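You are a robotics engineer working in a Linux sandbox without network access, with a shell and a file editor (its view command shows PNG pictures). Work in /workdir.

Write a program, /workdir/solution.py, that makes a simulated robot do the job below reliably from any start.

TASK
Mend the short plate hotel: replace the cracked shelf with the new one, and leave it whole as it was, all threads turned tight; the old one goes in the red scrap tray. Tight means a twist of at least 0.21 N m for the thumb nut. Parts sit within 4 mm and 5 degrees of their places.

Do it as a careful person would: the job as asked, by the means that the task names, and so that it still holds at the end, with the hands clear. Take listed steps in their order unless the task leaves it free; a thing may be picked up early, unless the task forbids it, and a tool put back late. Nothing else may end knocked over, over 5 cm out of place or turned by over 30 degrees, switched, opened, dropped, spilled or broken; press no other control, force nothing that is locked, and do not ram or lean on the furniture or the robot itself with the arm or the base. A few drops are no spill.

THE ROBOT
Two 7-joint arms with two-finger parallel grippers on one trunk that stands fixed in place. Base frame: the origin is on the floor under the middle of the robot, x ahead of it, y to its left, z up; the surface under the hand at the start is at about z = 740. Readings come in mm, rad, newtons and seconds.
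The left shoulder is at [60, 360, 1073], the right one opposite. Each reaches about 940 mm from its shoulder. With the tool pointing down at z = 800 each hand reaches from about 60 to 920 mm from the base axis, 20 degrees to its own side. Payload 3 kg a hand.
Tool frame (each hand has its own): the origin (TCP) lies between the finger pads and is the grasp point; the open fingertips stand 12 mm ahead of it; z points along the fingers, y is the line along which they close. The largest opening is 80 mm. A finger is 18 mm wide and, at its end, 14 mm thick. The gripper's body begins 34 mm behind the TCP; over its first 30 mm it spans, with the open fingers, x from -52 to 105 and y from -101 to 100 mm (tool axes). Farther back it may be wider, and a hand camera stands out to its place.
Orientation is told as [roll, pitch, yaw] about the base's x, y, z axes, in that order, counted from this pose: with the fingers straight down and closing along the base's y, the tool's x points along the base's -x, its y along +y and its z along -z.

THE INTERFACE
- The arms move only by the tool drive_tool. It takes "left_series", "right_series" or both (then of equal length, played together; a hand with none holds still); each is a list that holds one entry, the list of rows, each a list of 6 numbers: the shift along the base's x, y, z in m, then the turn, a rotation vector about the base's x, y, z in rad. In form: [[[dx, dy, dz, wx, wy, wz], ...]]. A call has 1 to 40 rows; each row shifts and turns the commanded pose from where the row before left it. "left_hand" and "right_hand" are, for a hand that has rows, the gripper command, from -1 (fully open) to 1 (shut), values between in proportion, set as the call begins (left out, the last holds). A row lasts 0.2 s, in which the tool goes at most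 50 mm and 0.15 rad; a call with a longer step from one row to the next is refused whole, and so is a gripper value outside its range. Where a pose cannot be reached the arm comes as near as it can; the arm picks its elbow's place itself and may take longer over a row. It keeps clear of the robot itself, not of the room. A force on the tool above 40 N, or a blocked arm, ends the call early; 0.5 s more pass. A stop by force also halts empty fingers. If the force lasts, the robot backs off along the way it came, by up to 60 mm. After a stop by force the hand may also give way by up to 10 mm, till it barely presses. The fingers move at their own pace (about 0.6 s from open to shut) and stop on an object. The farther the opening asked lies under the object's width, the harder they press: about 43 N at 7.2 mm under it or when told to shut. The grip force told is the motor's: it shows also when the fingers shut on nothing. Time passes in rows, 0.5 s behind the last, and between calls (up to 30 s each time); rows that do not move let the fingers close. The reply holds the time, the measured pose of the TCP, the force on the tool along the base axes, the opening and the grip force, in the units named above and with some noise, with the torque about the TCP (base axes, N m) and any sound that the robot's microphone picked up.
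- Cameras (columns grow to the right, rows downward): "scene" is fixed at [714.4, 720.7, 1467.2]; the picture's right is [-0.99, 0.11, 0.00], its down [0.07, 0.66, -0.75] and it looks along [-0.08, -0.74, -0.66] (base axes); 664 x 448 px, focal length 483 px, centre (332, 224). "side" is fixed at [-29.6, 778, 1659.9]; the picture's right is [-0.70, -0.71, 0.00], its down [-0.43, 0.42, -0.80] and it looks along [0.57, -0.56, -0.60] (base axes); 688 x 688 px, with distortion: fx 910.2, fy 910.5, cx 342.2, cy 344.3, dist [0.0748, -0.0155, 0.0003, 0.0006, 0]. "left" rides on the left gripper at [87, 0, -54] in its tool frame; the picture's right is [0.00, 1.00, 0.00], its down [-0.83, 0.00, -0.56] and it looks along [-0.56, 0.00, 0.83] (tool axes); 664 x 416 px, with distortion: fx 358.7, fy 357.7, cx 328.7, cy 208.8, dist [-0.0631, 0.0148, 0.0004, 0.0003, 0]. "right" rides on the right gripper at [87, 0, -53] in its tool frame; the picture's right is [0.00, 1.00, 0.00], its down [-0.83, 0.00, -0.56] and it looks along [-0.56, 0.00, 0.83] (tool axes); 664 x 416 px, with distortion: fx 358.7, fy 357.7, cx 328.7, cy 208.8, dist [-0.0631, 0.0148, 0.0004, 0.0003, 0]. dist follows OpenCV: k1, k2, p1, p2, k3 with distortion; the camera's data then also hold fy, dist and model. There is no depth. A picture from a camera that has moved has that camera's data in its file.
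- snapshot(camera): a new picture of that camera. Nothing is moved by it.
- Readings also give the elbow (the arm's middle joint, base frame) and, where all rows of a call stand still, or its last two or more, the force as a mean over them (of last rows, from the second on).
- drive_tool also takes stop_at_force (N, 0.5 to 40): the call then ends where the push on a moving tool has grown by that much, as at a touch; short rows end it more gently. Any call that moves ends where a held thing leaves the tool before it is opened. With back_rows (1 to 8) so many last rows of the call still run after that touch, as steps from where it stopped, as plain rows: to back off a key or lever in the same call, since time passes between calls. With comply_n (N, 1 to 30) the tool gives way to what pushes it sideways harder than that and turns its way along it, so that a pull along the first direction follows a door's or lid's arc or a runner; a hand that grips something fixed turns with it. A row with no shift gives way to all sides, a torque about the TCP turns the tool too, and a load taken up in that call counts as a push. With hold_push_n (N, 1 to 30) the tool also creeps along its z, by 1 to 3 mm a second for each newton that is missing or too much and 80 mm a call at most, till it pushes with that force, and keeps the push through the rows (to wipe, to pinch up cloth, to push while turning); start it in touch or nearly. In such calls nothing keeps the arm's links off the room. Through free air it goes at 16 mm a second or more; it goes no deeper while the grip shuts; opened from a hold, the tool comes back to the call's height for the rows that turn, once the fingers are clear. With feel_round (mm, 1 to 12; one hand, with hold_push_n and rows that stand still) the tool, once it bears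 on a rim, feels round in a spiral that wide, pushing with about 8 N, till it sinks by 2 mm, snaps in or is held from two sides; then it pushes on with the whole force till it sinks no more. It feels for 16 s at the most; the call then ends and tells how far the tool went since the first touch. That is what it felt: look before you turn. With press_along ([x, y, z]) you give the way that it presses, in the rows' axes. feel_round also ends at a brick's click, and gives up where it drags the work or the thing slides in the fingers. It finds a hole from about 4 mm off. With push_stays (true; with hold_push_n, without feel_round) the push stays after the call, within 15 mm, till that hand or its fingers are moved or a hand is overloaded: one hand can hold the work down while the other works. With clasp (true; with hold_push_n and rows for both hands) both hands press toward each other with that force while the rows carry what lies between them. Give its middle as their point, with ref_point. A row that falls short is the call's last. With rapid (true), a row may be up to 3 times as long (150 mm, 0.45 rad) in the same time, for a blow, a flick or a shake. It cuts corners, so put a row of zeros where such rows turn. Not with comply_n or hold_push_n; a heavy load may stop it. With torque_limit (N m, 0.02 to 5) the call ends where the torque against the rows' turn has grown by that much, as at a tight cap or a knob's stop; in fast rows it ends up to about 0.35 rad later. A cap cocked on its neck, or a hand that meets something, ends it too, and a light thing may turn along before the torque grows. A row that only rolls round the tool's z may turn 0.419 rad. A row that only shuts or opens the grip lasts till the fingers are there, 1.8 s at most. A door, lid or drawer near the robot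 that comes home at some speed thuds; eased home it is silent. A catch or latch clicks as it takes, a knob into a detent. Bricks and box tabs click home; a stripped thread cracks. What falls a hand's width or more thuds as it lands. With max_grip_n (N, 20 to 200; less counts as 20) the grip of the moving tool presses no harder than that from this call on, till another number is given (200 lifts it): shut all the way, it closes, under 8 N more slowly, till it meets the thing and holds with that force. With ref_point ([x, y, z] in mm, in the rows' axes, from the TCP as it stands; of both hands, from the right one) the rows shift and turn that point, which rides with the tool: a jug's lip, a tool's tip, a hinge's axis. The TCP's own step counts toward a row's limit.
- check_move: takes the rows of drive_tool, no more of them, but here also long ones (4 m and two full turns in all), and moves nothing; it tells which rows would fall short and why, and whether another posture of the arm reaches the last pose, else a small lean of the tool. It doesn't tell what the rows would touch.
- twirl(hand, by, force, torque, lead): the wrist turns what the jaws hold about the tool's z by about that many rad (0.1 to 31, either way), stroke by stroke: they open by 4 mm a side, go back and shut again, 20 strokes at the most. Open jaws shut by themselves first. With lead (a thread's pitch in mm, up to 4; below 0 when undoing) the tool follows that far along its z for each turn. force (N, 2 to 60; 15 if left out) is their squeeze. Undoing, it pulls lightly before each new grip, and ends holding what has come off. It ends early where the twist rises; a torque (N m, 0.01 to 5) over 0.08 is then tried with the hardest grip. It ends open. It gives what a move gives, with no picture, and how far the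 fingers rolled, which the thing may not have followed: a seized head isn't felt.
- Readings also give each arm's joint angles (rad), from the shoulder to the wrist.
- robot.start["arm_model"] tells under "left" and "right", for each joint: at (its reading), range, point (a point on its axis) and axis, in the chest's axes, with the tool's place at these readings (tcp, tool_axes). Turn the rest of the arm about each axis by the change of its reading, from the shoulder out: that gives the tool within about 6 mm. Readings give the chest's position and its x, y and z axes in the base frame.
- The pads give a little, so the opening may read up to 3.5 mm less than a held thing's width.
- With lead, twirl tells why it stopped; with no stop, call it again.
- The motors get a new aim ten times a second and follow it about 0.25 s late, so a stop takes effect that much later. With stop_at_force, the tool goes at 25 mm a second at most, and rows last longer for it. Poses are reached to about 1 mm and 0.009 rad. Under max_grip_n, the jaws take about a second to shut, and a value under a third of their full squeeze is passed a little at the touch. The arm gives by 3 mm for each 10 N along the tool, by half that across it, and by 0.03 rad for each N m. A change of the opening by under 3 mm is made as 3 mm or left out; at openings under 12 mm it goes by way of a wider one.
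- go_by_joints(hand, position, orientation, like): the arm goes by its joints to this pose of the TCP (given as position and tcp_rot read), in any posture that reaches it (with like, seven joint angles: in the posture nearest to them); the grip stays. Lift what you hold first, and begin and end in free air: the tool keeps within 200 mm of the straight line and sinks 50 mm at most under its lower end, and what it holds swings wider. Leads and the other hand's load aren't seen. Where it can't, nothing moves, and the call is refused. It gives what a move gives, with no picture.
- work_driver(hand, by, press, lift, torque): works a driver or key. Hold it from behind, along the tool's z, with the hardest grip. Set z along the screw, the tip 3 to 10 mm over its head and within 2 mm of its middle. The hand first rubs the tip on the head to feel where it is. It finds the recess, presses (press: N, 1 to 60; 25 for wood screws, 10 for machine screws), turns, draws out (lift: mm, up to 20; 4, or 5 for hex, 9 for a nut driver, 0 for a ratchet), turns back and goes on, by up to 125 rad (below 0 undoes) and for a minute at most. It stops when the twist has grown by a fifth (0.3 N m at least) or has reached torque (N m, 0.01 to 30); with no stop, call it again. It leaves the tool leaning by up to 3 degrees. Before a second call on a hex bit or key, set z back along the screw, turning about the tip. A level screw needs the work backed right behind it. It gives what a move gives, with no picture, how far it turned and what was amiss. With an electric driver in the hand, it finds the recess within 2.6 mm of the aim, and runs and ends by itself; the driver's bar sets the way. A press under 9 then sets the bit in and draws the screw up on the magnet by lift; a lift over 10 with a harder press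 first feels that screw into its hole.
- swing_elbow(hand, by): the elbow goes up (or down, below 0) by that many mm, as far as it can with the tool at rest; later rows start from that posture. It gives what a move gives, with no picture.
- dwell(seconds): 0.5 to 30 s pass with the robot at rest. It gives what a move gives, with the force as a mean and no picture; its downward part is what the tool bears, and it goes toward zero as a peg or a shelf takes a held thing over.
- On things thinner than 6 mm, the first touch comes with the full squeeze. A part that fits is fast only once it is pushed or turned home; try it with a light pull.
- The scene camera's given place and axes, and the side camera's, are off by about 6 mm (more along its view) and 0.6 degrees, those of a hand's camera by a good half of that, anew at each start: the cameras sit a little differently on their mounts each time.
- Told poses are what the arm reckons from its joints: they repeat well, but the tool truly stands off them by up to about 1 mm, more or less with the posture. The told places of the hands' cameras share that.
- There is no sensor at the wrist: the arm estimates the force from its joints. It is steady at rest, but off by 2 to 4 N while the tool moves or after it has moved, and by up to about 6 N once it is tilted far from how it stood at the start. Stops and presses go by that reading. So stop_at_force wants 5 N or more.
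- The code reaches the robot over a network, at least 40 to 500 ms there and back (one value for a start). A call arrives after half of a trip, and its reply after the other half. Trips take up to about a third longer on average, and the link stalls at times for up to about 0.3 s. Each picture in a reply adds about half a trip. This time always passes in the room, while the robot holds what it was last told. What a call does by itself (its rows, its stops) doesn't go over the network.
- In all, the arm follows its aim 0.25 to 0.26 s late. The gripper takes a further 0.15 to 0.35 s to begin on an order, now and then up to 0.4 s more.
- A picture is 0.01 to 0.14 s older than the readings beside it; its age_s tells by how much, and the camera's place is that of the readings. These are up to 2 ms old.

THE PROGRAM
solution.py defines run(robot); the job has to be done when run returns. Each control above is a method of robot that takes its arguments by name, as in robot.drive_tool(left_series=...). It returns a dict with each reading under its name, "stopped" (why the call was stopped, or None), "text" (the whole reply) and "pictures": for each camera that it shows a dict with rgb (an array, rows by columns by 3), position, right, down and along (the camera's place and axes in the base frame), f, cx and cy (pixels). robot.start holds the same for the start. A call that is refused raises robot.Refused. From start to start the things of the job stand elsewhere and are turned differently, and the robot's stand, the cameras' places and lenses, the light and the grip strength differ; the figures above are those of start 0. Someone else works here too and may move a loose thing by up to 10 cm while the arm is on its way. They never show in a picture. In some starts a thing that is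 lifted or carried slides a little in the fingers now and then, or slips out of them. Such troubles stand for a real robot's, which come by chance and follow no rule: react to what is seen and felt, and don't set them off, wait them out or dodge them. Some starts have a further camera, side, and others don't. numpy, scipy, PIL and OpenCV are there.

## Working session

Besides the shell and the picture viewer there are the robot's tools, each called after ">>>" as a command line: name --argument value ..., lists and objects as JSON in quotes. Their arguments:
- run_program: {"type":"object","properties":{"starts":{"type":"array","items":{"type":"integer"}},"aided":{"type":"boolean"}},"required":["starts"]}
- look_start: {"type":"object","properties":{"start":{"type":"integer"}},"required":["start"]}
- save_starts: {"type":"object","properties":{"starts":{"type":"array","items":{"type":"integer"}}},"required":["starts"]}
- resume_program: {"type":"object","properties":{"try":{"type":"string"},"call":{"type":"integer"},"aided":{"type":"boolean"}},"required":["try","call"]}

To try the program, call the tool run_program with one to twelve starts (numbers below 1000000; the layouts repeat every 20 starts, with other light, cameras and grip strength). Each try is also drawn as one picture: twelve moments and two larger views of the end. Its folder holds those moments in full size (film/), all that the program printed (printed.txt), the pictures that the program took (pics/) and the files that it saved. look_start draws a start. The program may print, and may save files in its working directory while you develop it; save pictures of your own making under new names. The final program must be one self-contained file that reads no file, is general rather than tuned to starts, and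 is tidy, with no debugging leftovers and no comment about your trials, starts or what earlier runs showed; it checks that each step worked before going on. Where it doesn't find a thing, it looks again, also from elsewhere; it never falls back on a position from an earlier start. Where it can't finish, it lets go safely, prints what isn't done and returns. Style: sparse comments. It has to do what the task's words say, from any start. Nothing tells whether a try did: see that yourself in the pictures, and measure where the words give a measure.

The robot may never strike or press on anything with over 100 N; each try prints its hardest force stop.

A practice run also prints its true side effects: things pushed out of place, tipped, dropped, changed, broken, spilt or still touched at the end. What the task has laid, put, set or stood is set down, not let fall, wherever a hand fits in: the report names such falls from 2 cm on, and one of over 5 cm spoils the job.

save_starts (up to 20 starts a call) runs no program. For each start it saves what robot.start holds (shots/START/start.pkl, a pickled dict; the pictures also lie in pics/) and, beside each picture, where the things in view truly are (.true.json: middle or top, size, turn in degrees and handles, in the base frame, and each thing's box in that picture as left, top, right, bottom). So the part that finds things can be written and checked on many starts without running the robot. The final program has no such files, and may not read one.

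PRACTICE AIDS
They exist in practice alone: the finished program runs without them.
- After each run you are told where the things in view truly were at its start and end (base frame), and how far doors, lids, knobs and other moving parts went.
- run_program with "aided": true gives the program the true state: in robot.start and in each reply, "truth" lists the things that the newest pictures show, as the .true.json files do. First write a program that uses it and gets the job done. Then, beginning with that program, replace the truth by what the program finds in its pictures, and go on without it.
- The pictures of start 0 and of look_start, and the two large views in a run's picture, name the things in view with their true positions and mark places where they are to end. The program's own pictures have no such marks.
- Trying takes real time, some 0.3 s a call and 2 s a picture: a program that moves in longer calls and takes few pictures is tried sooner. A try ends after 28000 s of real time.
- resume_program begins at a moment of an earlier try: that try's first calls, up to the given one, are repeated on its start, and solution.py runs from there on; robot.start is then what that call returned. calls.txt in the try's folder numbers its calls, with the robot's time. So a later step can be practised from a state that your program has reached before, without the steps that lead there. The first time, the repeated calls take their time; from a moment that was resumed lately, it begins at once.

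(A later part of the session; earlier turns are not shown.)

```bash
cd /workdir; cat vis.py
```

```text
"""Mends the short plate hotel: nut off, top shelf aside, cracked shelf to scrap, new shelf on, all back."""
import math

import cv2
import numpy as np
from scipy.optimize import least_squares
from scipy.spatial.transform import Rotation

# Lengths are in mm. A shelf's frame lies under the middle of its hub, x toward the fork, z up.
TABLE_Z = 740.0
HUB, HUB_H = 18.0, 35.0
HOLE_X, HOLE_Y = 10.25, 7.25
NECK_H = 14.0
FORK_X0, FORK_X1, FORK_Y = 46.0, 186.0, 51.0
RIM, RIM_H = 5.0, 13.0
BAR_X, GAP_Y, FLOOR_H = 66.0, 24.0, 8.0
SHELF_MIDDLE = np.array([84.0, 0.0, 0.0])
NUT_R, NUT_H, NUT_COLLAR, NUT_BORE = 15.8, 19.0, 4.0, 4.1
TOP_SHELF_Z = TABLE_Z + 20.0 + 3 * HUB_H
NUT_SEAT_Z = TOP_SHELF_Z + HUB_H
STUD_TOP_Z, THREAD_LENGTH = NUT_SEAT_Z + 14.5, 7.5
PITCH = 1.25
TRAY_SIZE, TRAY_H, TRAY_FLOOR = (250.0, 150.0), 30.0, 4.0
UP = np.array([0.0, 0.0, 1.0])
PALE, TEAL = 0, 1


# ---------------------------------------------------------------- geometry

def rot(vector):
    return Rotation.from_rotvec(vector).as_matrix()


def rotvec(matrix):
    return Rotation.from_matrix(matrix).as_rotvec()


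def frame(position=(0, 0, 0), rotation=np.eye(3)):
    pose = np.eye(4)
    pose[:3, :3], pose[:3, 3] = rotation, position
    return pose


def flat(position, heading=0.0):
    return frame(position, rot(UP * heading))


def inverse(pose):
    return np.linalg.inv(pose)


def apply(pose, points):
    return np.asarray(points, float) @ pose[:3, :3].T + pose[:3, 3]


def nudge(pose, step):
    return pose @ frame(step[:3], rot(step[3:]))


def shifted(pose, offset):
    return frame(offset) @ pose


def difference(pose, other):
    relative = inverse(pose) @ other
    return np.r_[relative[:3, 3], rotvec(relative[:3, :3])]


def heading_of(pose):
    return math.atan2(pose[1, 0], pose[0, 0])


def tilt_of(pose):
    return math.acos(np.clip(pose[2, 2], -1, 1))


def levelled(pose, z):
    return flat((pose[0, 3], pose[1, 3], z), heading_of(pose))


def wrap(angle):
    return (angle + math.pi) % math.tau - math.pi


def at_height(pose, z):
    return frame((pose[0, 3], pose[1, 3], z), pose[:3, :3])


def distance(pose, other):
    return np.linalg.norm(pose[:3, 3] - other[:3, 3])


def patch(low, high, spacing=6.0):
    xs, ys = (np.linspace(a, b, int((b - a) / spacing) + 2) for a, b in zip(low, high))
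    return np.array([(x, y, 0.0) for x in xs for y in ys])


def hidden(eye, points, boxes):
    """Which points the boxes, each (pose, low corner, high corner), hide from the eye."""
    blocked = np.zeros(len(points), bool)
    for pose, low, high in boxes:
        back = inverse(pose)
        local = apply(back, points)
        rays = apply(back, eye) - local
        rays[np.abs(rays) < 1e-9] = 1e-9
        a, b = (np.add(low, 0.05) - local) / rays, (np.add(high, -0.05) - local) / rays
        enter, leave = np.minimum(a, b).max(1), np.maximum(a, b).min(1)
        blocked |= (enter < leave) & (leave > 0) & (enter < 1)
    return blocked


# ---------------------------------------------------------------- pictures

def sample(image, pixels):
    grid = pixels.reshape(len(pixels), -1, 2).astype(np.float32)
    values = cv2.remap(image, grid[..., 0], grid[..., 1], cv2.INTER_LINEAR, borderMode=cv2.BORDER_REPLICATE)
    return values.reshape(pixels.shape[:-1] + image.shape[2:])


def blur(image, sigma):
    return cv2.GaussianBlur(image, (0, 0), sigma)


class View:
    """A picture with its camera. Colours are kept as log ratios, which shading hardly changes."""

    def __init__(self, picture, mount=np.eye(4), boxes=()):
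        self.rgb = np.asarray(picture["rgb"])
        self.size = np.array(self.rgb.shape[1::-1])
        self.focal = np.array([picture["f"], picture.get("fy", picture["f"])])
        self.centre = np.array([picture["cx"], picture["cy"]]) - 0.5
        self.dist = np.array(picture.get("dist", np.zeros(5)), float)
        axes = np.array([picture["right"], picture["down"], picture["along"]], float).T
        self.told = frame(picture["position"], rot(rotvec(axes)))
        self.pose = self.told @ mount
        self.boxes = list(boxes)
        red, green, blue = cv2.split(np.log(blur(self.rgb.astype(np.float32), 0.7) + 10))
        self.light = (red + green + blue) / 3
        self.warm = red - blue
        self.teal = (green + blue) / 2 - red
        self.features = np.dstack([self.light + 0.5 * self.warm, self.teal])

    @property
    def eye(self):
        return self.pose[:3, 3]

    def project(self, points):
        local = (points - self.eye) @ self.pose[:3, :3]
        depth = np.maximum(local[..., 2], 1e-3)
        x, y = np.clip(local[..., 0] / depth, -3, 3), np.clip(local[..., 1] / depth, -3, 3)
        k1, k2, p1, p2, k3 = self.dist
        r2 = np.minimum(x * x + y * y, 1.6)
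        gain = 1 + r2 * (k1 + r2 * (k2 + r2 * k3))
        u = x * gain + 2 * p1 * x * y + p2 * (r2 + 2 * x * x)
        v = y * gain + p1 * (r2 + 2 * y * y) + 2 * p2 * x * y
        return np.stack([u, v], -1) * self.focal + self.centre

    def on_level(self, pixels, z):
        plain = (np.asarray(pixels, float).reshape(-1, 1, 2) - self.centre) / self.focal
        plain = cv2.undistortPoints(plain, np.eye(3), self.dist).reshape(-1, 2)
        rays = np.c_[plain, np.ones(len(plain))] @ self.pose[:3, :3].T
        return self.eye + rays * ((z - self.eye[2]) / np.minimum(rays[:, 2], -0.05))[:, None]

    def shows(self, points, boxes=(), margin=3):
        pixels = self.project(points)
        inside = ((pixels > margin) & (pixels < self.size - 1 - margin)).all(-1)
        return inside & ~hidden(self.eye, points, self.boxes + list(boxes))

    def blobs(self, mask, least):
        mask = cv2.morphologyEx(mask.astype(np.uint8), cv2.MORPH_OPEN, np.ones((3, 3), np.uint8))
        contours = cv2.findContours(mask, cv2.RETR_EXTERNAL, cv2.CHAIN_APPROX_NONE)[0]
        hulls = [cv2.convexHull(c).reshape(-1, 2) for c in contours if cv2.contourArea(c) >= least]
        return sorted(hulls, key=cv2.contourArea, reverse=True)


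class Plan:
    """A view's picture laid out on a level plane around a point."""
    CELL = 2.0

    def __init__(self, view, z, around, half=400):
        self.corner = np.array(around[:2], float) - half
        steps = np.arange(0, 2 * half, self.CELL)
        x, y = np.meshgrid(self.corner[0] + steps, self.corner[1] + steps)
        self.points = np.dstack([x, y, np.full_like(x, z)])
        self.pixels = view.project(self.points)
        self.seen = view.shows(self.points.reshape(-1, 3)).reshape(x.shape)

    def cells(self, points):
        return (points[..., :2] - self.corner) / self.CELL


# ---------------------------------------------------------------- fitting known shapes to edges

def shelf_outline():
    inner, lip = FORK_Y - RIM, FORK_X1 - RIM
    chains = [
        (HUB_H, 2.0, [(HUB, HUB), (-HUB, HUB), (-HUB, -HUB), (HUB, -HUB), (HUB, HUB)]),
        (HUB_H, 1.5, [(HOLE_X, HOLE_Y), (HOLE_X, -HOLE_Y), (-HOLE_X, -HOLE_Y), (-HOLE_X, HOLE_Y), (HOLE_X, HOLE_Y)]),
        (FLOOR_H, 4.0, [(lip, -GAP_Y), (BAR_X, -GAP_Y), (BAR_X, GAP_Y), (lip, GAP_Y)]),
        (RIM_H, 6.0, [(lip, -GAP_Y), (lip, -inner), (FORK_X0 + RIM, -inner), (FORK_X0 + RIM, inner),
                      (lip, inner), (lip, GAP_Y)]),
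        (RIM_H, 3.5, [(FORK_X1, GAP_Y), (FORK_X1, FORK_Y), (FORK_X0, FORK_Y), (FORK_X0, HUB)]),
        (RIM_H, 3.5, [(FORK_X0, -HUB), (FORK_X0, -FORK_Y), (FORK_X1, -FORK_Y), (FORK_X1, -GAP_Y)]),
        (NECK_H, 3.0, [(FORK_X0, HUB), (HUB, HUB)]),
        (NECK_H, 3.0, [(HUB, -HUB), (FORK_X0, -HUB)]),
    ]
    rows = []
    for z, spacing, corners in chains:
        for a, b in zip(corners, corners[1:]):
            a, b = np.array([*a, z]), np.array([*b, z])
            length = np.linalg.norm(b - a)
            way = (b - a) / length
            for s in np.linspace(1.5, length - 1.5, int((length - 3) / spacing) + 1):
                rows.append([*(a + way * s), *np.cross(way, UP), PALE])
    return np.array(rows)


# A shape gives rows of (point, direction across the edge toward its weaker side, feature) and its solid boxes.
SHELF_EDGES = shelf_outline()
SHELF_BOXES = [((-HUB, -HUB, 0), (HUB, HUB, HUB_H)), ((HUB, -HUB, 0), (FORK_X0, HUB, NECK_H)),
               ((FORK_X0, -FORK_Y, 0), (FORK_X0 + RIM, FORK_Y, RIM_H)),
               ((FORK_X0, FORK_Y - RIM, 0), (FORK_X1, FORK_Y, RIM_H)),
               ((FORK_X0, -FORK_Y, 0), (FORK_X1, RIM - FORK_Y, RIM_H))]


def shelf_shape(eye):
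    return SHELF_EDGES, SHELF_BOXES


def hub_shape(eye):
    return SHELF_EDGES[SHELF_EDGES[:, 2] == HUB_H], SHELF_BOXES


def nut_shape(eye):
    rows = []
    for i, angle in enumerate(np.linspace(0, math.tau, 60, endpoint=False)):
        out = np.array([math.cos(angle), math.sin(angle), 0.0])
        facing = out @ (eye - out * NUT_R) / np.linalg.norm(eye)
        if facing < 0.02:
            rows.append([*(out * NUT_R + UP * NUT_H), *out, TEAL])
        else:
            rows.append([*(out * NUT_R + UP * NUT_COLLAR), *out, TEAL])
            if facing > 0.15:
                rows.append([*(out * NUT_R + UP * NUT_H), *out, PALE])
        if i % 3 == 0:
            rows.append([*(out * NUT_BORE + UP * NUT_H), *-out, PALE])
    return np.array(rows), []


def hotel_shape(eye):
    nut = nut_shape(eye - UP * HUB_H)[0]
    nut[:, 2] += HUB_H
    cover = (np.eye(4), (-NUT_R, -NUT_R, HUB_H + NUT_COLLAR), (NUT_R, NUT_R, HUB_H + NUT_H))
    return np.vstack([SHELF_EDGES[~hidden(eye, SHELF_EDGES[:, :3], [cover])], nut]), SHELF_BOXES


def visible_edges(view, shape, pose):
    edges, boxes = shape(apply(inverse(pose), view.eye))
    edges = edges[view.shows(apply(pose, edges[:, :3]), [(pose, *box) for box in boxes])]
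    points, outward = edges[:, :3], edges[:, 3:6]
    pixels = view.project(apply(pose, points))
    along = view.project(apply(pose, points + 0.3 * np.cross(UP, outward))) - pixels
    normals = along[:, ::-1] * (1, -1) / (np.linalg.norm(along, axis=1, keepdims=True) + 1e-9)
    normals *= np.sign(((view.project(apply(pose, points + 0.3 * outward)) - pixels) * normals).sum(1))[:, None]
    return points, pixels, normals, edges[:, 6] == TEAL


def edge_hits(view, pixels, normals, teal, reach):
    """Offset along each normal to the likeliest falling edge, and that edge's weight."""
    offsets = np.arange(-reach - 1.5, reach + 1.6, 0.5)
    aside = (normals[:, ::-1] * (1, -1))[:, None, None] * np.array([-2, 0, 2])[:, None]
    grid = pixels[:, None, None] + normals[:, None, None] * offsets[:, None, None] + aside
    values = sample(view.features, grid).mean(2)
    profile = np.where(teal[:, None], values[..., TEAL], values[..., PALE])
    fall = profile[:, :-4] - profile[:, 4:]
    before, middle, after, offsets = fall[:, :-2], fall[:, 1:-1], fall[:, 2:], offsets[3:-3]
    merit = np.sqrt(np.maximum(middle, 0)) * np.exp(-0.5 * (offsets / reach) ** 2)
    merit *= (middle >= before) & (middle > after)
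    best = np.arange(len(merit)), merit.argmax(1)
    a, b, c = before[best], middle[best], after[best]
    offset = offsets[best[1]] + np.clip(0.25 * (a - c) / np.minimum(a - 2 * b + c, -1e-6), -0.3, 0.3)
    return offset, np.clip((b - 0.015) / 0.04, 0, 1) * (merit[best] > 0)


def refine(view, shape, pose, guess, spread):
    """Pulls the pose onto the edges. Returns it with the share and the number of edge points that match."""
    steps = np.diag([0.05] * 3 + [0.0005] * 3)
    for reach in (5, 4, 3, 2.5, 2, 2):
        points, pixels, normals, teal = visible_edges(view, shape, pose)
        if len(points) < 25:
            return pose, 0.0, 0.0
        offset, weight = edge_hits(view, pixels, normals, teal, reach)
        slope = np.array([((view.project(apply(nudge(pose, s), points)) - pixels) * normals).sum(1) / s.sum()
                          for s in steps]).T
        prior, drift, step = 1 / np.square(spread), difference(guess, pose), np.zeros(6)
        for scale in (reach, reach / 2, reach / 4):
            robust = weight / (1 + ((offset - slope @ step) / scale) ** 2)
            step = np.linalg.solve(slope.T * robust @ slope + np.diag(prior), slope.T @ (robust * offset) - prior * drift)
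        pose = nudge(pose, step)
    matched = (weight * np.exp(-0.5 * ((offset - slope @ step) / 0.9) ** 2)).sum()
    return pose, matched / len(points), matched


def fit(view, shape, guess, spread, tries=2500, keep=5):
    """The best pose within about the spread (3 shifts, 3 turns, in the thing's axes) and its share of matches."""
    points, _, normals, teal = (part[::2] for part in visible_edges(view, shape, guess))
    if len(points) < 12:
        return guess, 0.0
    steps = np.random.default_rng(0).uniform(-1.5, 1.5, (tries, 6)) * spread
    steps[0] = 0
    moved = points @ rot(steps[:, 3:]).transpose(0, 2, 1) + steps[:, None, :3]
    pixels = view.project(apply(guess, moved))
    soft = blur(view.features, 2.0)
    fall = sample(soft, pixels - 3 * normals) - sample(soft, pixels + 3 * normals)
    score = np.tanh(np.where(teal, fall[..., TEAL], fall[..., PALE]) / 0.12).mean(1)
    seeds = [0, *np.argsort(-score)[:keep]]
    results = [refine(view, shape, nudge(guess, steps[i]), guess, spread) for i in seeds]
    return max(results, key=lambda result: result[1] * result[2])[:2]


def calibrate(sightings):
    """From (told camera pose, thing in the camera's frame): the camera's true seat and the thing's pose."""
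    start = sightings[0][0] @ sightings[0][1]
    hub_top = frame(UP * HUB_H)

    def residuals(x):
        mount, thing = nudge(np.eye(4), x[:6]), nudge(start, x[6:])
        errors = [difference(thing @ hub_top, told @ mount @ seen @ hub_top) / ([0.4] * 3 + [0.005] * 3)
                  for told, seen in sightings]
        return np.concatenate([*errors, x[:6] / ([3.0] * 3 + [0.006] * 3)])

    result = least_squares(residuals, np.zeros(12), x_scale=([1.0] * 3 + [0.01] * 3) * 2, loss="soft_l1")
    return nudge(np.eye(4), result.x[:6]), nudge(start, result.x[6:]), np.abs(result.fun[:-6]).max()


# ---------------------------------------------------------------- finding things

ON_TABLE = np.array([4.0, 4.0, 3.0, 0.01, 0.01, 0.05])


def teal_spots(view, z):
    """Places where a teal blob would have the nut's size if its middle stood at that height."""
    spots = []
    for hull in view.blobs(view.teal > np.median(view.teal) + 0.3, 30):
        (u, v), radius = cv2.minEnclosingCircle(hull)
        spot = view.on_level((u, v), z)[0]
        depth = (spot - view.eye) @ view.pose[:3, 2]
        if 0.65 < radius * depth / view.focal[0] / NUT_R < 1.6:
            spots.append(spot)
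    return spots


def find_hotel(view):
    """The top shelf's pose, with the share of matches. The leaflet's drawn nuts have no shelf under them."""
    best = None, 0.0
    soft = blur(view.features[..., PALE], 1.5)
    for spot in teal_spots(view, NUT_SEAT_Z + 12):
        guesses = [flat((spot[0], spot[1], TOP_SHELF_Z), h) for h in np.arange(0, math.tau, 0.04)]
        scores = []
        for guess in guesses:
            _, pixels, normals, _ = visible_edges(view, shelf_shape, guess)
            scores.append(len(pixels) and np.tanh((sample(soft, pixels - 2 * normals) -
                                                   sample(soft, pixels + 2 * normals)) / 0.12).sum())
        found = fit(view, hotel_shape, guesses[int(np.argmax(scores))], np.array([5, 5, 6, 0.015, 0.015, 0.06]), 1000, 3)
        if found[1] > best[1]:
            best = found
    return best


def find_shelves(view, around, z=TABLE_Z):
    """The poses of the shelves that lie flat at that height."""
    plan = Plan(view, z + 11, around)
    image = blur(sample(view.features[..., PALE], plan.pixels), 1.0)
    slopes = [cv2.Sobel(image, cv2.CV_32F, *order, scale=0.25) for order in ((1, 0), (0, 1))]
    gain = plan.seen / np.sqrt(slopes[0] ** 2 + slopes[1] ** 2 + 0.06 ** 2)
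    slopes = [(slope * gain).astype(np.float32) for slope in slopes]
    edges = SHELF_EDGES[SHELF_EDGES[:, 2] < HUB_H]
    score, headings, half = np.zeros_like(image), np.zeros_like(image), 60
    for heading in np.arange(0, math.tau, math.radians(4)):
        turn = rot(UP * heading)
        cells = np.rint((edges[:, :3] - SHELF_MIDDLE) @ turn.T / plan.CELL).astype(int) + half
        total = 0
        for slope, outward in zip(slopes, (edges[:, 3:6] @ turn.T).T):
            kernel = np.zeros((2 * half + 1, 2 * half + 1), np.float32)
            np.add.at(kernel, (cells[:, 1], cells[:, 0]), -outward / len(edges))
            total = total + cv2.filter2D(slope, -1, kernel, borderType=cv2.BORDER_CONSTANT)
        headings[total > score] = heading
        score = np.maximum(score, total)
    found = []
    for _ in range(6):
        _, peak, _, (column, row) = cv2.minMaxLoc(score)
        if peak < 0.12:
            break
        cv2.circle(score, (column, row), 15, 0, -1)
        guess = flat((*plan.points[row, column, :2], z), headings[row, column]) @ frame(-SHELF_MIDDLE)
        pose, share = fit(view, shelf_shape, guess, ON_TABLE, 600, 2)
        if share > 0.55 and view.shows(apply(pose, SHELF_EDGES[:, :3])).mean() > 0.4:
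            found.append((pose, share))
    middles = [pose @ frame(SHELF_MIDDLE) for pose, _ in found]
    return [pose for (pose, share), middle in zip(found, middles) if abs(pose[2, 3] - z) < 30 and
            not any(better > share and distance(middle, other) < 80 for (_, better), other in zip(found, middles))]


def warmth(view, points):
    points = points[view.shows(points)]
    return np.median(sample(view.warm, view.project(points))) if len(points) else np.nan


def is_yellowed(view, pose):
    deck = np.vstack([patch((70, y), (175, y + 12)) for y in (-40, 28)]) + UP * FLOOR_H
    return warmth(view, apply(pose, deck)) > np.median(view.warm) + 0.38


def find_tray(view):
    """The pose of the tray's floor, x along its length."""
    for hull in view.blobs(-view.teal > np.median(-view.teal) + 0.4, 600)[:2]:
        outlines = [view.on_level(hull, TABLE_Z + h)[:, :2].astype(np.float32) for h in (4, TRAY_H)]
        area, common = cv2.intersectConvexConvex(*map(cv2.convexHull, outlines))
        if area <= 0:
            continue
        middle, sides, angle = cv2.minAreaRect(common)
        if np.abs(np.subtract(sorted(sides, reverse=True), TRAY_SIZE)).max() < 14:
            return flat((*middle, TABLE_Z + TRAY_FLOOR), math.radians(angle + 90 * (sides[0] < sides[1])))
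    return None


class Room:
    """How far each place on the table is from anything but bare, seen table."""

    def __init__(self, view, around, without=()):
        self.plan = plan = Plan(view, TABLE_Z, around, 500)
        soft = blur(view.features, 1.6)
        slope = np.hypot(*(cv2.Sobel(soft, cv2.CV_32F, *order, scale=0.125) for order in ((1, 0), (0, 1)))).max(2)
        tint = np.abs(soft[..., TEAL] - np.median(view.teal))
        bare = (plan.seen & (sample(slope, plan.pixels) < 0.018) & (sample(tint, plan.pixels) < 0.25)).astype(np.uint8)
        for points in without:
            shadow = np.vstack([points, view.on_level(view.project(points + UP * HUB_H), TABLE_Z)])
            hull = cv2.convexHull(np.rint(plan.cells(shadow)).astype(np.int32))
            cv2.fillConvexPoly(bare, hull, 1)
            cv2.polylines(bare, [hull], True, 1, 10)
        _, labels, stats, _ = cv2.connectedComponentsWithStats(1 - bare)
        bare[(stats[:, cv2.CC_STAT_AREA] < 12)[labels]] = 1
        self.free = cv2.distanceTransform(np.pad(bare, 1), cv2.DIST_L2, 5)[1:-1, 1:-1] * plan.CELL

    def clutter(self, points, margin=15.0):
        return float(np.maximum(1 - sample(self.free, self.plan.cells(points)) / margin, 0).mean())
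```

```bash
cd /workdir; sed -n 1,330p job.py
```

```text
# ---------------------------------------------------------------- arms

DOWN = np.diag([-1.0, 1.0, -1.0])
SHOULDER_X, SHOULDER_Y, REACH = 60.0, 360.0, 810.0
CRUISE_Z, SURVEY_Z = STUD_TOP_Z + 60, TABLE_Z + 330
STILL = [0.0] * 6
HAND_PATCH = patch((-52, -101), (110, 101), 12)


class Trouble(Exception):
    """A step didn't work; it may work after another look."""


def hand_pose(position, yaw=0.0, lean=0.0):
    return frame(position, rot(UP * yaw) @ rot([0, lean, 0]) @ DOWN)


def yaw_of(tool):
    return math.atan2(-tool[0, 1], tool[1, 1])


def between(start, goal, swing=0.0, step=45.0, turn=0.14):
    """Poses along a straight line. The swing about the vertical may be over half a turn."""
    shift = goal[:3, 3] - start[:3, 3]
    rest = rotvec(goal[:3, :3] @ start[:3, :3].T @ rot(-UP * swing))
    count = int(max(np.linalg.norm(shift) / step, (abs(swing) + np.linalg.norm(rest)) / turn)) + 1
    return [frame(start[:3, 3] + shift * t, rot(rest * t) @ rot(UP * swing * t) @ start[:3, :3])
            for t in np.linspace(0, 1, count + 1)]


class Arm:
    def __init__(self, robot, side):
        self.robot, self.side = robot, side
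        self.sign = 1 if side == "left" else -1
        self.shoulder = np.array([SHOULDER_X, self.sign * SHOULDER_Y])
        self.reply = robot.start
        self.mount = np.eye(4)
        self.load = None

    def read(self, name):
        return self.reply[f"{self.side}_{name}"]

    @property
    def pose(self):
        return frame(self.read("position"), Rotation.from_euler("xyz", self.read("tcp_rot")).as_matrix() @ DOWN)

    @property
    def width(self):
        return self.read("grip_width")

    def call(self, control, **arguments):
        self.reply = getattr(self.robot, control)(**arguments)
        if self.load and self.width < self.load.width - 8:
            part, self.load = self.load, None
            part.pose = self.pose @ part.held
            raise Trouble(f"the {part.name} slipped out of the fingers")
        return self.reply["stopped"]

    def drive(self, rows, opening=None, **options):
        """Plays the rows. Returns whether a stop that was asked for ended them."""
        if opening is not None:
            options[f"{self.side}_hand"] = 1 - opening / 40
        for first in range(0, len(rows), 40):
            stopped = self.call("drive_tool", **{f"{self.side}_series": [rows[first:first + 40]]}, **options)
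            if stopped and options.keys() & {"stop_at_force", "feel_round"}:
                return True
            if stopped:
                raise Trouble(f"the {self.side} arm was stopped: {stopped}")
        return False

    def move(self, goal, swing=0.0, step=45.0, **options):
        poses = between(self.pose, goal, swing, step)
        rows = [[*map(float, (b[:3, 3] - a[:3, 3]) / 1000), *map(float, rotvec(b[:3, :3] @ a[:3, :3].T))]
                for a, b in zip(poses, poses[1:])]
        touched = self.drive(rows + [STILL], **options)
        if not touched and distance(self.pose, goal) > 12:
            raise Trouble(f"the {self.side} arm fell short")
        return touched

    def shift(self, offset, **options):
        return self.move(shifted(self.pose, offset), **options)

    def settle(self, goal):
        for _ in range(4):
            error = difference(self.pose, goal)
            if np.linalg.norm(error[:3]) < 0.7 and np.linalg.norm(error[3:]) < 0.006:
                break
            self.move(goal, step=15.0)

    def wrist_angle(self, tool):
        """About where the last joint would stand at this pose."""
        x, y = tool[:2, 3] - self.shoulder
        return wrap(self.sign * (yaw_of(tool) - math.atan2(y, x)) + 0.6) - 0.6

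    def easy_yaw(self, tool):
        x, y = tool[:2, 3] - self.shoulder
        return math.atan2(y, x) + self.sign * self.wrist_angle(tool)

    def reaches(self, tool):
        return 220 < np.linalg.norm(tool[:2, 3] - self.shoulder) < REACH

    def glide(self, goal, **options):
        """Moves to the goal, turning the way that the wrist has room for."""
        joints = self.read("joint angles")
        rough = self.sign * (joints[6] - joints[0] - joints[2])
        self.move(goal, self.easy_yaw(goal) - rough - wrap(yaw_of(self.pose) - rough), **options)

    def rise(self, z=CRUISE_Z):
        if self.pose[2, 3] < z - 5:
            self.move(at_height(self.pose, z))

    def travel(self, goal, opening=None):
        """Goes to the goal, above the hotel's height unless the goal is close by."""
        error = difference(self.pose, goal)
        if np.linalg.norm((goal - self.pose)[:2, 3]) > 30 or np.linalg.norm(error[3:]) > 0.3:
            self.rise()
            self.glide(at_height(goal, max(goal[2, 3], CRUISE_Z)), opening=opening)
        self.move(goal, opening=opening)

    def grip(self, opening):
        self.drive([STILL], opening=opening)
        self.drive([STILL] * 2)

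    def release(self, opening):
        self.load = None
        self.grip(opening)

    def look(self):
        half = self.width / 2
        finger = [((-10.5, half + 0.5, -14), (10.5, half + 15, 13)), ((-11, half + 6, -22), (11, half + 24, -6)),
                  ((-12, half + 10, -36), (12, half + 36, -16))]
        boxes = [(self.pose @ flat((0, 0, 0), turn), *box) for turn in (0, math.pi) for box in finger]
        return View(self.robot.snapshot(camera=self.side)["pictures"][self.side], self.mount, boxes)

    def survey(self, point, yaw=0.0):
        """A view from high up with the point of the table well inside it."""
        position = np.array([*point[:2], SURVEY_Z]) - rot(UP * yaw) @ (90, 0, 0)
        way = position[:2] - self.shoulder
        position[:2] = self.shoulder + way * np.clip(np.linalg.norm(way), 280, 720) / np.linalg.norm(way)
        self.travel(hand_pose(position, yaw), opening=80)
        return self.look()

    def twirl(self, by, **options):
        """Returns why it stopped, if it did, and how far the fingers rolled."""
        stopped = self.call("twirl", hand=self.side, by=by, lead=math.copysign(PITCH, by), **options)
        return stopped or "", abs(self.reply.get("fingers rolled", 0.0))


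# ---------------------------------------------------------------- parts and grips

class Grip:
    """The tool's pose on a part, where it comes from, and how wide the fingers open for it."""

    def __init__(self, position, yaw, lean=0.0, standoff=(0, 0, 45), opening=58.0):
        self.tool = hand_pose(position, yaw, lean)
        self.standoff = shifted(self.tool, standoff)
        self.opening = opening


NUT_GRIP = Grip((0, 0, 15), -math.pi / 2)
# Leaning back, the hand clears the post, which stands far out of the lower shelves.
LEANING = Grip((0, 0, 22), math.pi, 0.75, (-30, 0, 38), 70.0)
LENGTHWISE = Grip((0, 0, 30), -math.pi / 2)
TABLE_GRIPS = [LENGTHWISE, Grip((0, 0, 30), math.pi / 2)] + [
    Grip(position, yaw) for position in ((0, 0, 24), (25, 0, 15)) for yaw in (math.pi, 0.0)]

SHELF_PATCH = np.vstack([patch((-HUB, -HUB), (FORK_X0, HUB), 9), patch((FORK_X0, -FORK_Y), (FORK_X1, FORK_Y), 9)])
HOTEL_LOW, HOTEL_HIGH = np.array([-30.0, -FORK_Y]), np.array([FORK_X1, FORK_Y])
CARRY_Z, OVER_POST_Z = TABLE_Z + 62, STUD_TOP_Z + 12
NEAR, IN_HAND = np.array([5, 5, 4, 0.015, 0.015, 0.05]), np.array([2.5, 2.5, 2.5, 0.03, 0.03, 0.03])
TIGHT = 0.3


class Part:
    """A part, and where it may be parked: a ground to keep free and the bounds, in the hotel's frame."""

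    def __init__(self, name, shape, width, ground, liked, low, high):
        self.name, self.shape, self.width = name, shape, width
        self.ground, self.liked, self.places = ground, np.array([*liked, 0]), patch(low, high, 12)
        self.pose = self.held = self.spot = None

    def match(self, view, guess, spread, tries=2500):
        """The part's pose near the guess and the share of its edges that match; a shelf's hub has to match too."""
        if self.shape is nut_shape:
            spread = spread * (1, 1, 1, 1, 1, 0.01)
        pose, share = fit(view, self.shape, guess, spread, tries)
        if self.shape is shelf_shape:
            share = min(share, 1.3 * refine(view, hub_shape, pose, pose, IN_HAND / 8)[1])
        return pose, share


# ---------------------------------------------------------------- the job

class Job:
    def __init__(self, robot):
        self.robot = robot
        self.left, self.right = Arm(robot, "left"), Arm(robot, "right")
        self.fixed_cameras = [name for name in ("scene", "side") if name in robot.start["pictures"]]
        self.hotel = self.tray = None
        self.seats = {}
        by_hotel = np.vstack([SHELF_PATCH, patch((-80, -95), (-30, 95), 12)]), (-20, 185), (-60, 180), (20, 260)
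        self.nut = Part("thumb nut", nut_shape, 31.0, patch((-45, -20), (45, 20)), (-260, 120), (-290, 110), (60, 290))
        self.top = Part("top shelf", shelf_shape, 36.0, SHELF_PATCH, (-290, 240), (-296, 140), (-250, 265))
        self.cracked = Part("cracked shelf", shelf_shape, 36.0, *by_hotel)
        self.new = Part("new shelf", shelf_shape, 36.0, *by_hotel)

    def run(self):
        steps = [
            ("find the hotel and the scrap tray", None, self.find_hotel),
            ("undo the thumb nut", None, self.undo_nut),
            ("put the thumb nut aside", self.nut, self.park_nut),
            ("put the top shelf aside", self.top, self.park_top),
            ("put the cracked shelf in the scrap tray", self.cracked, self.scrap),
            ("fit the new shelf", self.new, lambda: self.fit_shelf(self.new, LEANING, TOP_SHELF_Z - HUB_H)),
            ("put the top shelf back", self.top, lambda: self.fit_shelf(self.top, LENGTHWISE, TOP_SHELF_Z)),
            ("put the thumb nut on its stud", self.nut, self.fit_nut),
            ("tighten the thumb nut", None, self.tighten),
        ]
        for index, (name, part, step) in enumerate(steps):
            if not self.persist(name, part, step):
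                print("Not done:", "; ".join(name for name, _, _ in steps[index:]))
                break
        else:
            print("The hotel is mended and the cracked shelf is in the scrap tray.")
        self.let_go()

    def persist(self, name, part, step, tries=6):
        for attempt in range(tries):
            try:
                if attempt:
                    self.let_go()
                if attempt and part:
                    self.find(part)
                step()
                return True
            except (Trouble, self.robot.Refused) as trouble:
                print(f"Trying to {name}: {trouble}.")
        return False

    def let_go(self):
        """Sets down whatever is held and takes both hands up."""
        for arm in (self.left, self.right):
            try:
                if arm.load:
                    self.carry(arm, arm.load.spot)
                    self.set_down(arm, arm.load.spot)
            except (Trouble, self.robot.Refused) as trouble:
                print(f"Letting go: {trouble}.")
            try:
                if arm.load:
                    arm.move(at_height(arm.pose, TABLE_Z + 14), stop_at_force=6)
                if arm.width < 45:
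                    arm.release(52)
                arm.rise()
            except (Trouble, self.robot.Refused) as trouble:
                print(f"Letting go: {trouble}.")

    # ------------------------------------------------------------ places

    def place(self, along, out, z):
        """A pose by the hotel: along its forks from the post, and out toward the robot."""
        return at_height(self.hotel @ frame((along, out, 0)), z)

    def on_post(self, part):
        return np.linalg.norm((part.pose - self.hotel)[:2, 3]) < 10 and part.pose[2, 3] > TABLE_Z + 50

    def hotel_gap(self, points):
        local = apply(inverse(self.hotel), points)[:, :2]
        return np.linalg.norm(local - np.clip(local, HOTEL_LOW, HOTEL_HIGH), axis=1).min()

    def make_way(self, arm):
        """Takes the other arm out of this one's way."""
        other, spot = (self.left, (480, 130)) if arm is self.right else (self.right, (-230, 20))
        waiting = self.place(*spot, SURVEY_Z) @ hand_pose((0, 0, 0), -math.pi / 2)
        if distance(other.pose, waiting) > 20:
            other.travel(waiting)

    def fixed_views(self):
        return [View(self.robot.snapshot(camera=name)["pictures"][name]) for name in self.fixed_cameras]

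    def choose_spot(self, part):
        self.make_way(self.right)
        view = self.right.survey(self.place(-70, 190, 0)[:3, 3])
        own = [] if part.pose is None or self.on_post(part) else [apply(part.pose, part.ground)]
        room = Room(view, self.hotel[:3, 3], own)

        def cost(place):
            return 2000 * room.clutter(apply(self.hotel, part.ground + place)) + np.linalg.norm(place - part.liked)

        part.spot = self.place(*min([part.liked, *part.places], key=cost)[:2], TABLE_Z)
        return part.spot

    # ------------------------------------------------------------ looking

    def search_hotel(self):
        def views():
            yield self.right.look()
            yield from self.fixed_views()
            yield self.left.look()
            for point in ((700, -150), (520, -150), (700, -350)):
                yield self.right.survey(point)

        for view in views():
            pose, share = find_hotel(view)
            if share > 0.42:
                return levelled(pose, TOP_SHELF_Z)
        raise Trouble("the hotel is not to be seen")

    def find_hotel(self):
        """Finds the hotel, and from three close views of it how the right hand's camera truly sits."""
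        arm = self.right
        self.hotel = self.search_hotel()
        self.make_way(arm)
        rough, share = find_hotel(arm.survey(self.hotel[:3, 3] + (60, 0, 0)))
        if share < 0.42 or abs(rough[2, 3] - TOP_SHELF_Z) > 20:
            raise Trouble("the hotel is not where it seemed to be")
        sightings = []
        for tool in (hand_pose((0, 0, 100), -math.pi / 2), hand_pose((0, 0, 100), -0.1),
                     hand_pose((-35, 0, 85), math.pi, 0.75)):
            arm.glide(levelled(rough, TOP_SHELF_Z) @ tool)
            view = arm.look()
            pose, share = fit(view, hotel_shape, rough, np.array([7, 7, 6, 0.015, 0.015, 0.02]), 6000)
            if share < 0.42:
                raise Trouble("the top shelf doesn't show clearly")
            sightings.append((view.told, inverse(view.pose) @ pose))
        mount, pose, misfit = calibrate(sightings)
        if misfit > 6 or abs(pose[2, 3] - TOP_SHELF_Z) > 6:
            raise Trouble("the views of the hotel don't agree")
```

```bash
cd /workdir; sed -n 331,700p job.py; cat dev.py
```

```text
        arm.mount, self.hotel = mount, levelled(pose, TOP_SHELF_Z)
        self.top.pose, self.cracked.pose = self.hotel, at_height(self.hotel, TOP_SHELF_Z - HUB_H)
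        self.find_tray()

    def find_tray(self):
        self.make_way(self.right)
        for along, out in ((-200, -20), (-200, 90), (-120, 0), (-280, 0)):
            tray = find_tray(self.right.survey(self.place(along, out, 0)[:3, 3]))
            if tray is not None:
                turned = abs(wrap(heading_of(tray) - heading_of(self.hotel))) > math.pi / 2
                self.tray = tray @ flat((0, 0, 0), math.pi * turned)
                return
        raise Trouble("the scrap tray is not to be seen")

    def sight(self, arm, part, guess):
        """The part's pose in a close view, lying level at the guess's height; None if it isn't there."""
        view = arm.look()
        for spread, tries in ((NEAR, 2500), (NEAR * (3, 3, 1, 1, 1, 3), 12000)):
            pose, share = part.match(view, guess, spread, tries)
            if share > 0.5 and abs(pose[2, 3] - guess[2, 3]) < 12 and tilt_of(pose) < 0.09:
                return levelled(pose, guess[2, 3])
        return None

    def candidates(self, view, part, near):
        if part is self.nut:
            poses = [flat(spot, heading_of(self.hotel)) for spot in teal_spots(view, TABLE_Z + 12)]
        else:
            others = [other.pose for other in (self.top, self.new) if other is not part and other.pose is not None]
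            poses = [pose for pose in find_shelves(view, near[:3, 3])
                     if is_yellowed(view, pose) == (part is self.cracked)
                     and all(distance(pose, other) > 40 for other in others)]
        poses = [levelled(pose, TABLE_Z) for pose in poses]
        return sorted((pose for pose in poses if self.hotel_gap([pose[:3, 3]]) > 10), key=lambda p: distance(p, near))

    def find(self, part):
        """Looks for the part on the post, if it was last near there, and then on the table."""
        near = self.place(330, 20, TABLE_Z) if part.pose is None else part.pose
        if np.linalg.norm((near - self.hotel)[:2, 3]) < 25:
            z = {self.nut: NUT_SEAT_Z + THREAD_LENGTH, self.top: TOP_SHELF_Z}.get(part, TOP_SHELF_Z - HUB_H)
            self.make_way(self.right)
            self.right.travel(self.place(0, 0, CRUISE_Z) @ hand_pose((0, 0, 0), -math.pi / 2), opening=80)
            part.pose = self.sight(self.right, part, at_height(self.hotel, z))
            if part.pose is not None:
                return
        part.pose = near

        def hints():
            yield near
            for view in self.fixed_views():
                yield from self.candidates(view, part, near)[:2]
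            yield from (self.place(along, out, 0) for along in (0, -230, 230, 420) for out in (190, 20))

        for hint in hints():
            middle = hint[:3, 3] if part is self.nut else apply(hint, SHELF_MIDDLE)
            arm = self.left if apply(inverse(self.hotel), middle)[0] > 150 else self.right
            self.make_way(arm)
            for pose in self.candidates(arm.survey(middle), part, near)[:1]:
                part.pose = pose
                return
        raise Trouble(f"the {part.name} is not to be seen")

    def measure_load(self, arm):
        """Looks how the part sits in the fingers, where it may have slid."""
        part, view = arm.load, arm.look()
        pose, share = part.match(view, arm.pose @ part.held, IN_HAND)
        if share < 0.5:
            slides = [frame((0, 0, down), rot([0, turn, 0])) for down in (0, 6) for turn in np.arange(-0.5, 0.55, 0.1)]
            found = [part.match(view, arm.pose @ slide @ part.held, IN_HAND, 800) for slide in slides]
            pose, share = max([(pose, share), *found], key=lambda item: item[1])
        if share < 0.42:
            raise Trouble(f"the {part.name} doesn't show in the fingers")
        part.held = inverse(arm.pose) @ pose
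        return pose

    # ------------------------------------------------------------ handling

    def take(self, arm, part, grip):
        self.make_way(arm)
        for _ in range(3):
            guess = part.pose
            arm.travel(guess @ grip.standoff, opening=grip.opening)
            pose = self.sight(arm, part, guess)
            if pose is None:
                raise Trouble(f"the {part.name} is not where it was")
            part.pose = pose
            if distance(pose, guess) < 8:
                break
        arm.move(pose @ grip.standoff)
        if arm.move(pose @ grip.tool, stop_at_force=10) and distance(arm.pose, pose @ grip.tool) > 3:
            arm.move(pose @ grip.standoff)
            raise Trouble(f"the fingers met something on their way to the {part.name}")
        arm.settle(pose @ grip.tool)
        arm.grip(0)
        if abs(arm.width - part.width) > 3:
            arm.release(grip.opening)
            arm.move(pose @ grip.standoff)
            raise Trouble(f"the fingers didn't close on the {part.name}")
        arm.load, part.held, part.grip = part, inverse(arm.pose) @ pose, grip
        return self.measure_load(arm)

    def best_grip(self, part, goal):
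        """The arm and grip that leave the wrist and the hand most room at both ends."""
        options = []
        for arm in (self.right, self.left):
            for grip in TABLE_GRIPS:
                tools = [pose @ grip.tool for pose in (part.pose, goal)]
                wrist = min(min(1.9 - angle, angle + 3.2) for angle in map(arm.wrist_angle, tools))
                gap = min(self.hotel_gap(apply(tool, HAND_PATCH)) for tool in tools)
                if all(map(arm.reaches, tools)) and wrist > 0 and gap > 8:
                    options.append((min(wrist / 0.4, gap / 30, 1.0), arm, grip))
        if not options:
            raise Trouble(f"no hand can get at the {part.name}")
        return max(options, key=lambda option: option[0])[1:]

    def route(self, arm, start, goal):
        """The load's way: low round the hotel where that keeps clear of it, else over it."""
        a, b = levelled(start, CARRY_Z), levelled(goal, CARRY_Z)
        routes = [[a, b], [a, frame((a[0, 3], b[1, 3], CARRY_Z), b[:3, :3]), b]]
        if abs(wrap(heading_of(a) - heading_of(b))) > 0.3:
            routes = []
        for aside in (0, 40, 80, 120, 160):
            lane = (min(b[0, 3], self.hotel[0, 3] - 185), a[1, 3] + aside, CARRY_Z)
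            routes.append([a, shifted(a, (0, aside, 0)), frame(lane, a[:3, :3]), frame(lane, b[:3, :3]), b])
        tool = inverse(arm.load.held)
        outline = np.vstack([HAND_PATCH, apply(arm.load.held, arm.load.ground)])
        for route in routes:
            tools = [pose @ tool for pose in route]
            gaps = [self.hotel_gap(apply(pose, outline)) for p, q in zip(tools, tools[1:])
                    for pose in between(p, q, arm.easy_yaw(q) - arm.easy_yaw(p), 15.0, 0.1)]
            if min(gaps) > min(20, gaps[0] - 2, gaps[-1] - 2) and min(gaps) > 5:
                return route
        return [at_height(a, OVER_POST_Z), at_height(b, OVER_POST_Z)]

    def carry(self, arm, goal):
        """Lifts the load and brings it above the goal."""
        part = arm.load
        start = arm.pose @ part.held
        tool = inverse(part.held)
        if start[2, 3] > CARRY_Z + 10 or goal[2, 3] > CARRY_Z:
            route = [levelled(start, OVER_POST_Z), levelled(goal, OVER_POST_Z)]
        else:
            route = self.route(arm, start, goal)
        lift = route[0][2, 3] - start[2, 3]
        guarded = lift if start[2, 3] > CARRY_Z else 15
        if lift > 1 and arm.shift(UP * guarded, stop_at_force=20):
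            raise Trouble(f"the {part.name} is stuck")
        for pose in route:
            if np.abs(difference(arm.pose, pose @ tool) / ([3] * 3 + [0.05] * 3)).max() > 1:
                arm.glide(pose @ tool, step=30.0)

    def set_down(self, arm, goal, opening=None):
        """Lowers the load till the table bears it, opens and looks where it lies."""
        part = arm.load
        for height in (40, 6):
            pose = self.measure_load(arm)
            turn = flat((0, 0, 0), heading_of(goal) - heading_of(pose))
            sag = pose[2, 3] - apply(pose, SHELF_PATCH * (part is not self.nut))[:, 2].min()
            arm.move(shifted(turn @ frame(-pose[:3, 3]) @ arm.pose, goal[:3, 3] + UP * (height + sag)), step=30.0)
        for _ in range(2):
            arm.shift(UP * (goal[2, 3] - 8 - (arm.pose @ part.held)[2, 3]), step=2.0, stop_at_force=6)
            height = (arm.pose @ part.held)[2, 3] - goal[2, 3]
            if height < 4:
                break
        if height > 6:
            raise Trouble(f"the {part.name} rests on something")
        self.leave(arm, goal, opening)

    def leave(self, arm, goal, opening=None):
        part = arm.load
        arm.release(opening or part.grip.opening)
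        part.pose = goal
        arm.shift(goal[:3, :3] @ (part.grip.standoff - part.grip.tool)[:3, 3], step=15.0)
        pose = self.sight(arm, part, goal)
        if pose is None or distance(pose, goal) > 12:
            raise Trouble(f"the {part.name} doesn't lie where it was put")
        part.pose = pose

    def relocate(self, part, goal, opening=None):
        arm, grip = self.best_grip(part, goal)
        self.take(arm, part, grip)
        self.carry(arm, goal)
        self.set_down(arm, goal, opening)

    def unstack(self, part, grip):
        spot = self.choose_spot(part)
        self.seats[grip] = self.take(self.right, part, grip)
        self.carry(self.right, spot)
        self.set_down(self.right, spot)

    def is_parked(self, part):
        if part.spot is None or part.pose is None:
            return False
        turn = 0 if part is self.nut else wrap(heading_of(part.pose) - heading_of(part.spot))
        return distance(part.pose, part.spot) < 20 and abs(turn) < 0.2

    # ------------------------------------------------------------ steps

    def over_stud(self, nut_z):
        return at_height(self.hotel, nut_z) @ NUT_GRIP.tool

    def undo_nut(self):
        arm, nut = self.right, self.nut
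        nut.pose, nut.grip = at_height(self.hotel, NUT_SEAT_Z), NUT_GRIP
        self.choose_spot(nut)
        arm.travel(nut.pose @ NUT_GRIP.standoff, opening=NUT_GRIP.opening)
        if arm.move(self.over_stud(NUT_SEAT_Z - 1), stop_at_force=10):
            raise Trouble("the fingers met something on their way to the thumb nut")
        arm.settle(self.over_stud(NUT_SEAT_Z - 1))
        for _ in range(5):
            arm.twirl(-31, force=25)
            if abs(arm.width - nut.width) < 3:
                arm.grip(0)
                arm.load, nut.held = nut, inverse(arm.pose) @ at_height(self.hotel, arm.pose[2, 3] - 17)
                return
        raise Trouble("the thumb nut doesn't come off")

    def park_nut(self):
        arm, nut = self.right, self.nut
        if arm.load is nut:
            if arm.move(at_height(arm.pose, OVER_POST_Z + 20), stop_at_force=12):
                raise Trouble("the thumb nut is stuck on its stud")
            arm.glide(self.over_stud(OVER_POST_Z + 5))
            nut.held = frame(nut.held[:3, 3], inverse(NUT_GRIP.tool)[:3, :3])
        elif self.on_post(nut):
            self.take(arm, nut, NUT_GRIP)
        else:
            return
        self.carry(arm, nut.spot)
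        self.set_down(arm, nut.spot)

    def park_top(self):
        if self.on_post(self.top):
            self.unstack(self.top, LENGTHWISE)
        if not self.is_parked(self.top):
            self.relocate(self.top, self.choose_spot(self.top))

    def scrap(self):
        if self.on_post(self.cracked):
            self.unstack(self.cracked, LEANING)
        self.find_tray()
        self.relocate(self.cracked, self.tray @ frame((8, 0, 0) - SHELF_MIDDLE), opening=46)

    def fit_shelf(self, part, grip, z):
        arm = self.right
        if part.pose is None:
            self.find(part)
        if self.on_post(part):
            return
        if not self.is_parked(part):
            self.relocate(part, self.choose_spot(part))
        self.take(arm, part, grip)
        seat = levelled(self.seats.get(grip, self.hotel), z)
        self.carry(arm, seat)
        for height in (OVER_POST_Z, STUD_TOP_Z + 4):
            if tilt_of(self.measure_load(arm)) > 0.1:
                raise Trouble(f"the {part.name} hangs askew in the fingers")
            arm.settle(at_height(seat, height) @ inverse(part.held))
        for _ in range(4):
            arm.shift(UP * (z - 5 - (arm.pose @ part.held)[2, 3]), step=4.0, stop_at_force=10)
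            if (arm.pose @ part.held)[2, 3] < z + 2.5:
                return self.leave(arm, seat)
            arm.drive([STILL] * 3, hold_push_n=10, feel_round=4, press_along=[0, 0, -1])
        raise Trouble(f"the {part.name} doesn't slide down the post")

    def fit_nut(self):
        arm, nut = self.right, self.nut
        if self.on_post(nut):
            return
        self.take(arm, nut, NUT_GRIP)
        start = at_height(self.hotel, NUT_SEAT_Z + THREAD_LENGTH)
        self.carry(arm, start)
        pose = self.measure_load(arm)
        if tilt_of(pose) > 0.1:
            raise Trouble("the thumb nut sits askew in the fingers")
        arm.settle(self.over_stud(OVER_POST_Z - 4))
        arm.shift(UP * -24, step=1.5, stop_at_force=5)
        arm.drive([STILL] * 3, hold_push_n=6, feel_round=6)
        if self.measure_load(arm)[2, 3] > start[2, 3] + 2.5:
            raise Trouble("the thumb nut doesn't find its stud")
        arm.release(48)
        nut.pose = start

    def tighten(self):
        """The wrist's torque reading is noisy, so a stop counts only if it comes again after a firm stroke."""
        arm, length, turned = self.right, THREAD_LENGTH / PITCH * math.tau, 0.0
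        arm.travel(self.over_stud(NUT_SEAT_Z + THREAD_LENGTH - 1), opening=48)
        while turned < 2 * length:
            z = NUT_SEAT_Z + max(1 - turned / length, 0) * THREAD_LENGTH
            arm.settle(shifted(at_height(frame(self.hotel[:3, 3], arm.pose[:3, :3]), z), UP * 14))
            stopped, rolled = arm.twirl(float(np.clip(length + 2 - turned, 3, 31)), force=20, torque=TIGHT)
            turned += max(rolled, 1.0)
            if stopped or turned > length:
                arm.glide(self.over_stud(NUT_SEAT_Z) @ flat((0, 0, 0), -2.0))
                arm.grip(0)
                arm.move(arm.pose @ flat((0, 0, 0), 2.0))
                arm.grip(48)
                stopped, rolled = arm.twirl(2.5, force=20, torque=TIGHT)
                turned += 2.0 + rolled
                if "twist" in stopped:
                    break
        else:
            raise Trouble("the thumb nut doesn't get tight")
        arm.move(at_height(arm.pose, NUT_SEAT_Z + 60), opening=58)
        arm.glide(self.over_stud(NUT_SEAT_Z + 45))
        if self.sight(arm, self.nut, at_height(self.hotel, NUT_SEAT_Z)) is None:
            raise Trouble("the thumb nut is not on its seat")


def run(robot):
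    Job(robot).run()


# ---- development logging (not part of the final program)
np.set_printoptions(precision=1, suppress=True, linewidth=200)
def _p(pose):
    if pose is None: return 'None'
    return f"{pose[:3,3]} h{math.degrees(heading_of(pose)):.1f} t{math.degrees(tilt_of(pose)):.1f}"
_T = {}
_call = Arm.call
def _logged(self, control, **a):
    try:
        return _call(self, control, **a)
    finally:
        r = self.reply
        ex = [l[:110] for l in r['text'].split('\n') if not l.startswith(('left', 'right', 'chest', 'time_s', 'taken', 'strokes'))]
        if control != 'snapshot':
            print(f"    {self.side[0]} {r['time_s']:.0f} {control[:5]} {self.pose[:3,3]} y{yaw_of(self.pose):.2f} F{self.read('wrist_force')} w{self.width} q7 {self.read('joint angles')[6]:.2f} e{self.read('elbow')[1]:.0f}",
                  {k: v for k, v in a.items() if 'series' not in k and k != 'hand'} or '', ex or '')
        elif ex: print('    snap', ex)
Arm.call = _logged
def _trace(cls, name, show=None):
    f = getattr(cls, name)
    def g(self, *a, **k):
        if not show: print('>', name, *[getattr(x, 'name', getattr(x, 'side', '')) for x in a])
        r = f(self, *a, **k)
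        try:
            if show and show(self, r, *a) is not None: print('  =', name, show(self, r, *a))
        except Exception as e: print('  logger', e)
        return r
    setattr(cls, name, g)
for _n in 'find_hotel find take carry set_down leave relocate unstack undo_nut park_nut park_top scrap fit_shelf fit_nut tighten let_go'.split(): _trace(Job, _n)
_trace(Part, 'match', lambda s, r, v, g, *a: None if len(a) == 2 and a[1] == 800 else f"{s.name} {_p(r[0])} share {r[1]:.2f} moved {difference(g, r[0])[:3]}")
_trace(Job, 'choose_spot', lambda s, r, p: f"{p.name} {(inverse(s.hotel) @ r)[:2,3]} hotel {_p(s.hotel)} mount {s.right.mount[:3,3]}")
_trace(Job, 'find_tray', lambda s, r: _p(s.tray))
_trace(Job, 'candidates', lambda s, r, *a: [_p(x) for x in r])
_trace(Job, 'best_grip', lambda s, r, *a: f"{r[0].side} {TABLE_GRIPS.index(r[1])}")
_trace(Job, 'route', lambda s, r, *a: [_p(x) for x in r])

class _Robot:
    def __init__(self, robot): self._r = robot
    def __getattr__(self, n): return getattr(self._r, n)
    def snapshot(self, **a):
        r = self._r.snapshot(**a)
        for t in r.get('truth', []):
            if 'centre' in t and t['name'] != 'leaflet':
                key = (t['name'], tuple(np.round(np.array(t['centre']) / 2)), t['tilt'] // 2)
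                if key not in _T: _T[key] = 1; print('      T', t['name'], t['centre'], t['yaw'], t['tilt'])
        return r
_print = print
_lines = []
def print(*a):
    line = ' '.join(map(str, a)); _lines.append(line)
    if not line.startswith((' ', '>')): _print(line[:200])
def run(robot):
    try:
        Job(_Robot(robot)).run()
    except Exception:
        import traceback
        _lines.append(traceback.format_exc()); _print('CRASH', traceback.format_exc()[-300:])
    finally:
        open('log.txt', 'w').write('\n'.join(_lines) + '\n')
_trace(Job, 'measure_load', lambda s, r, arm: f"slid {difference(inverse(arm.load.grip.tool), arm.load.held) * [1,1,1,57.3,57.3,57.3]}")
```

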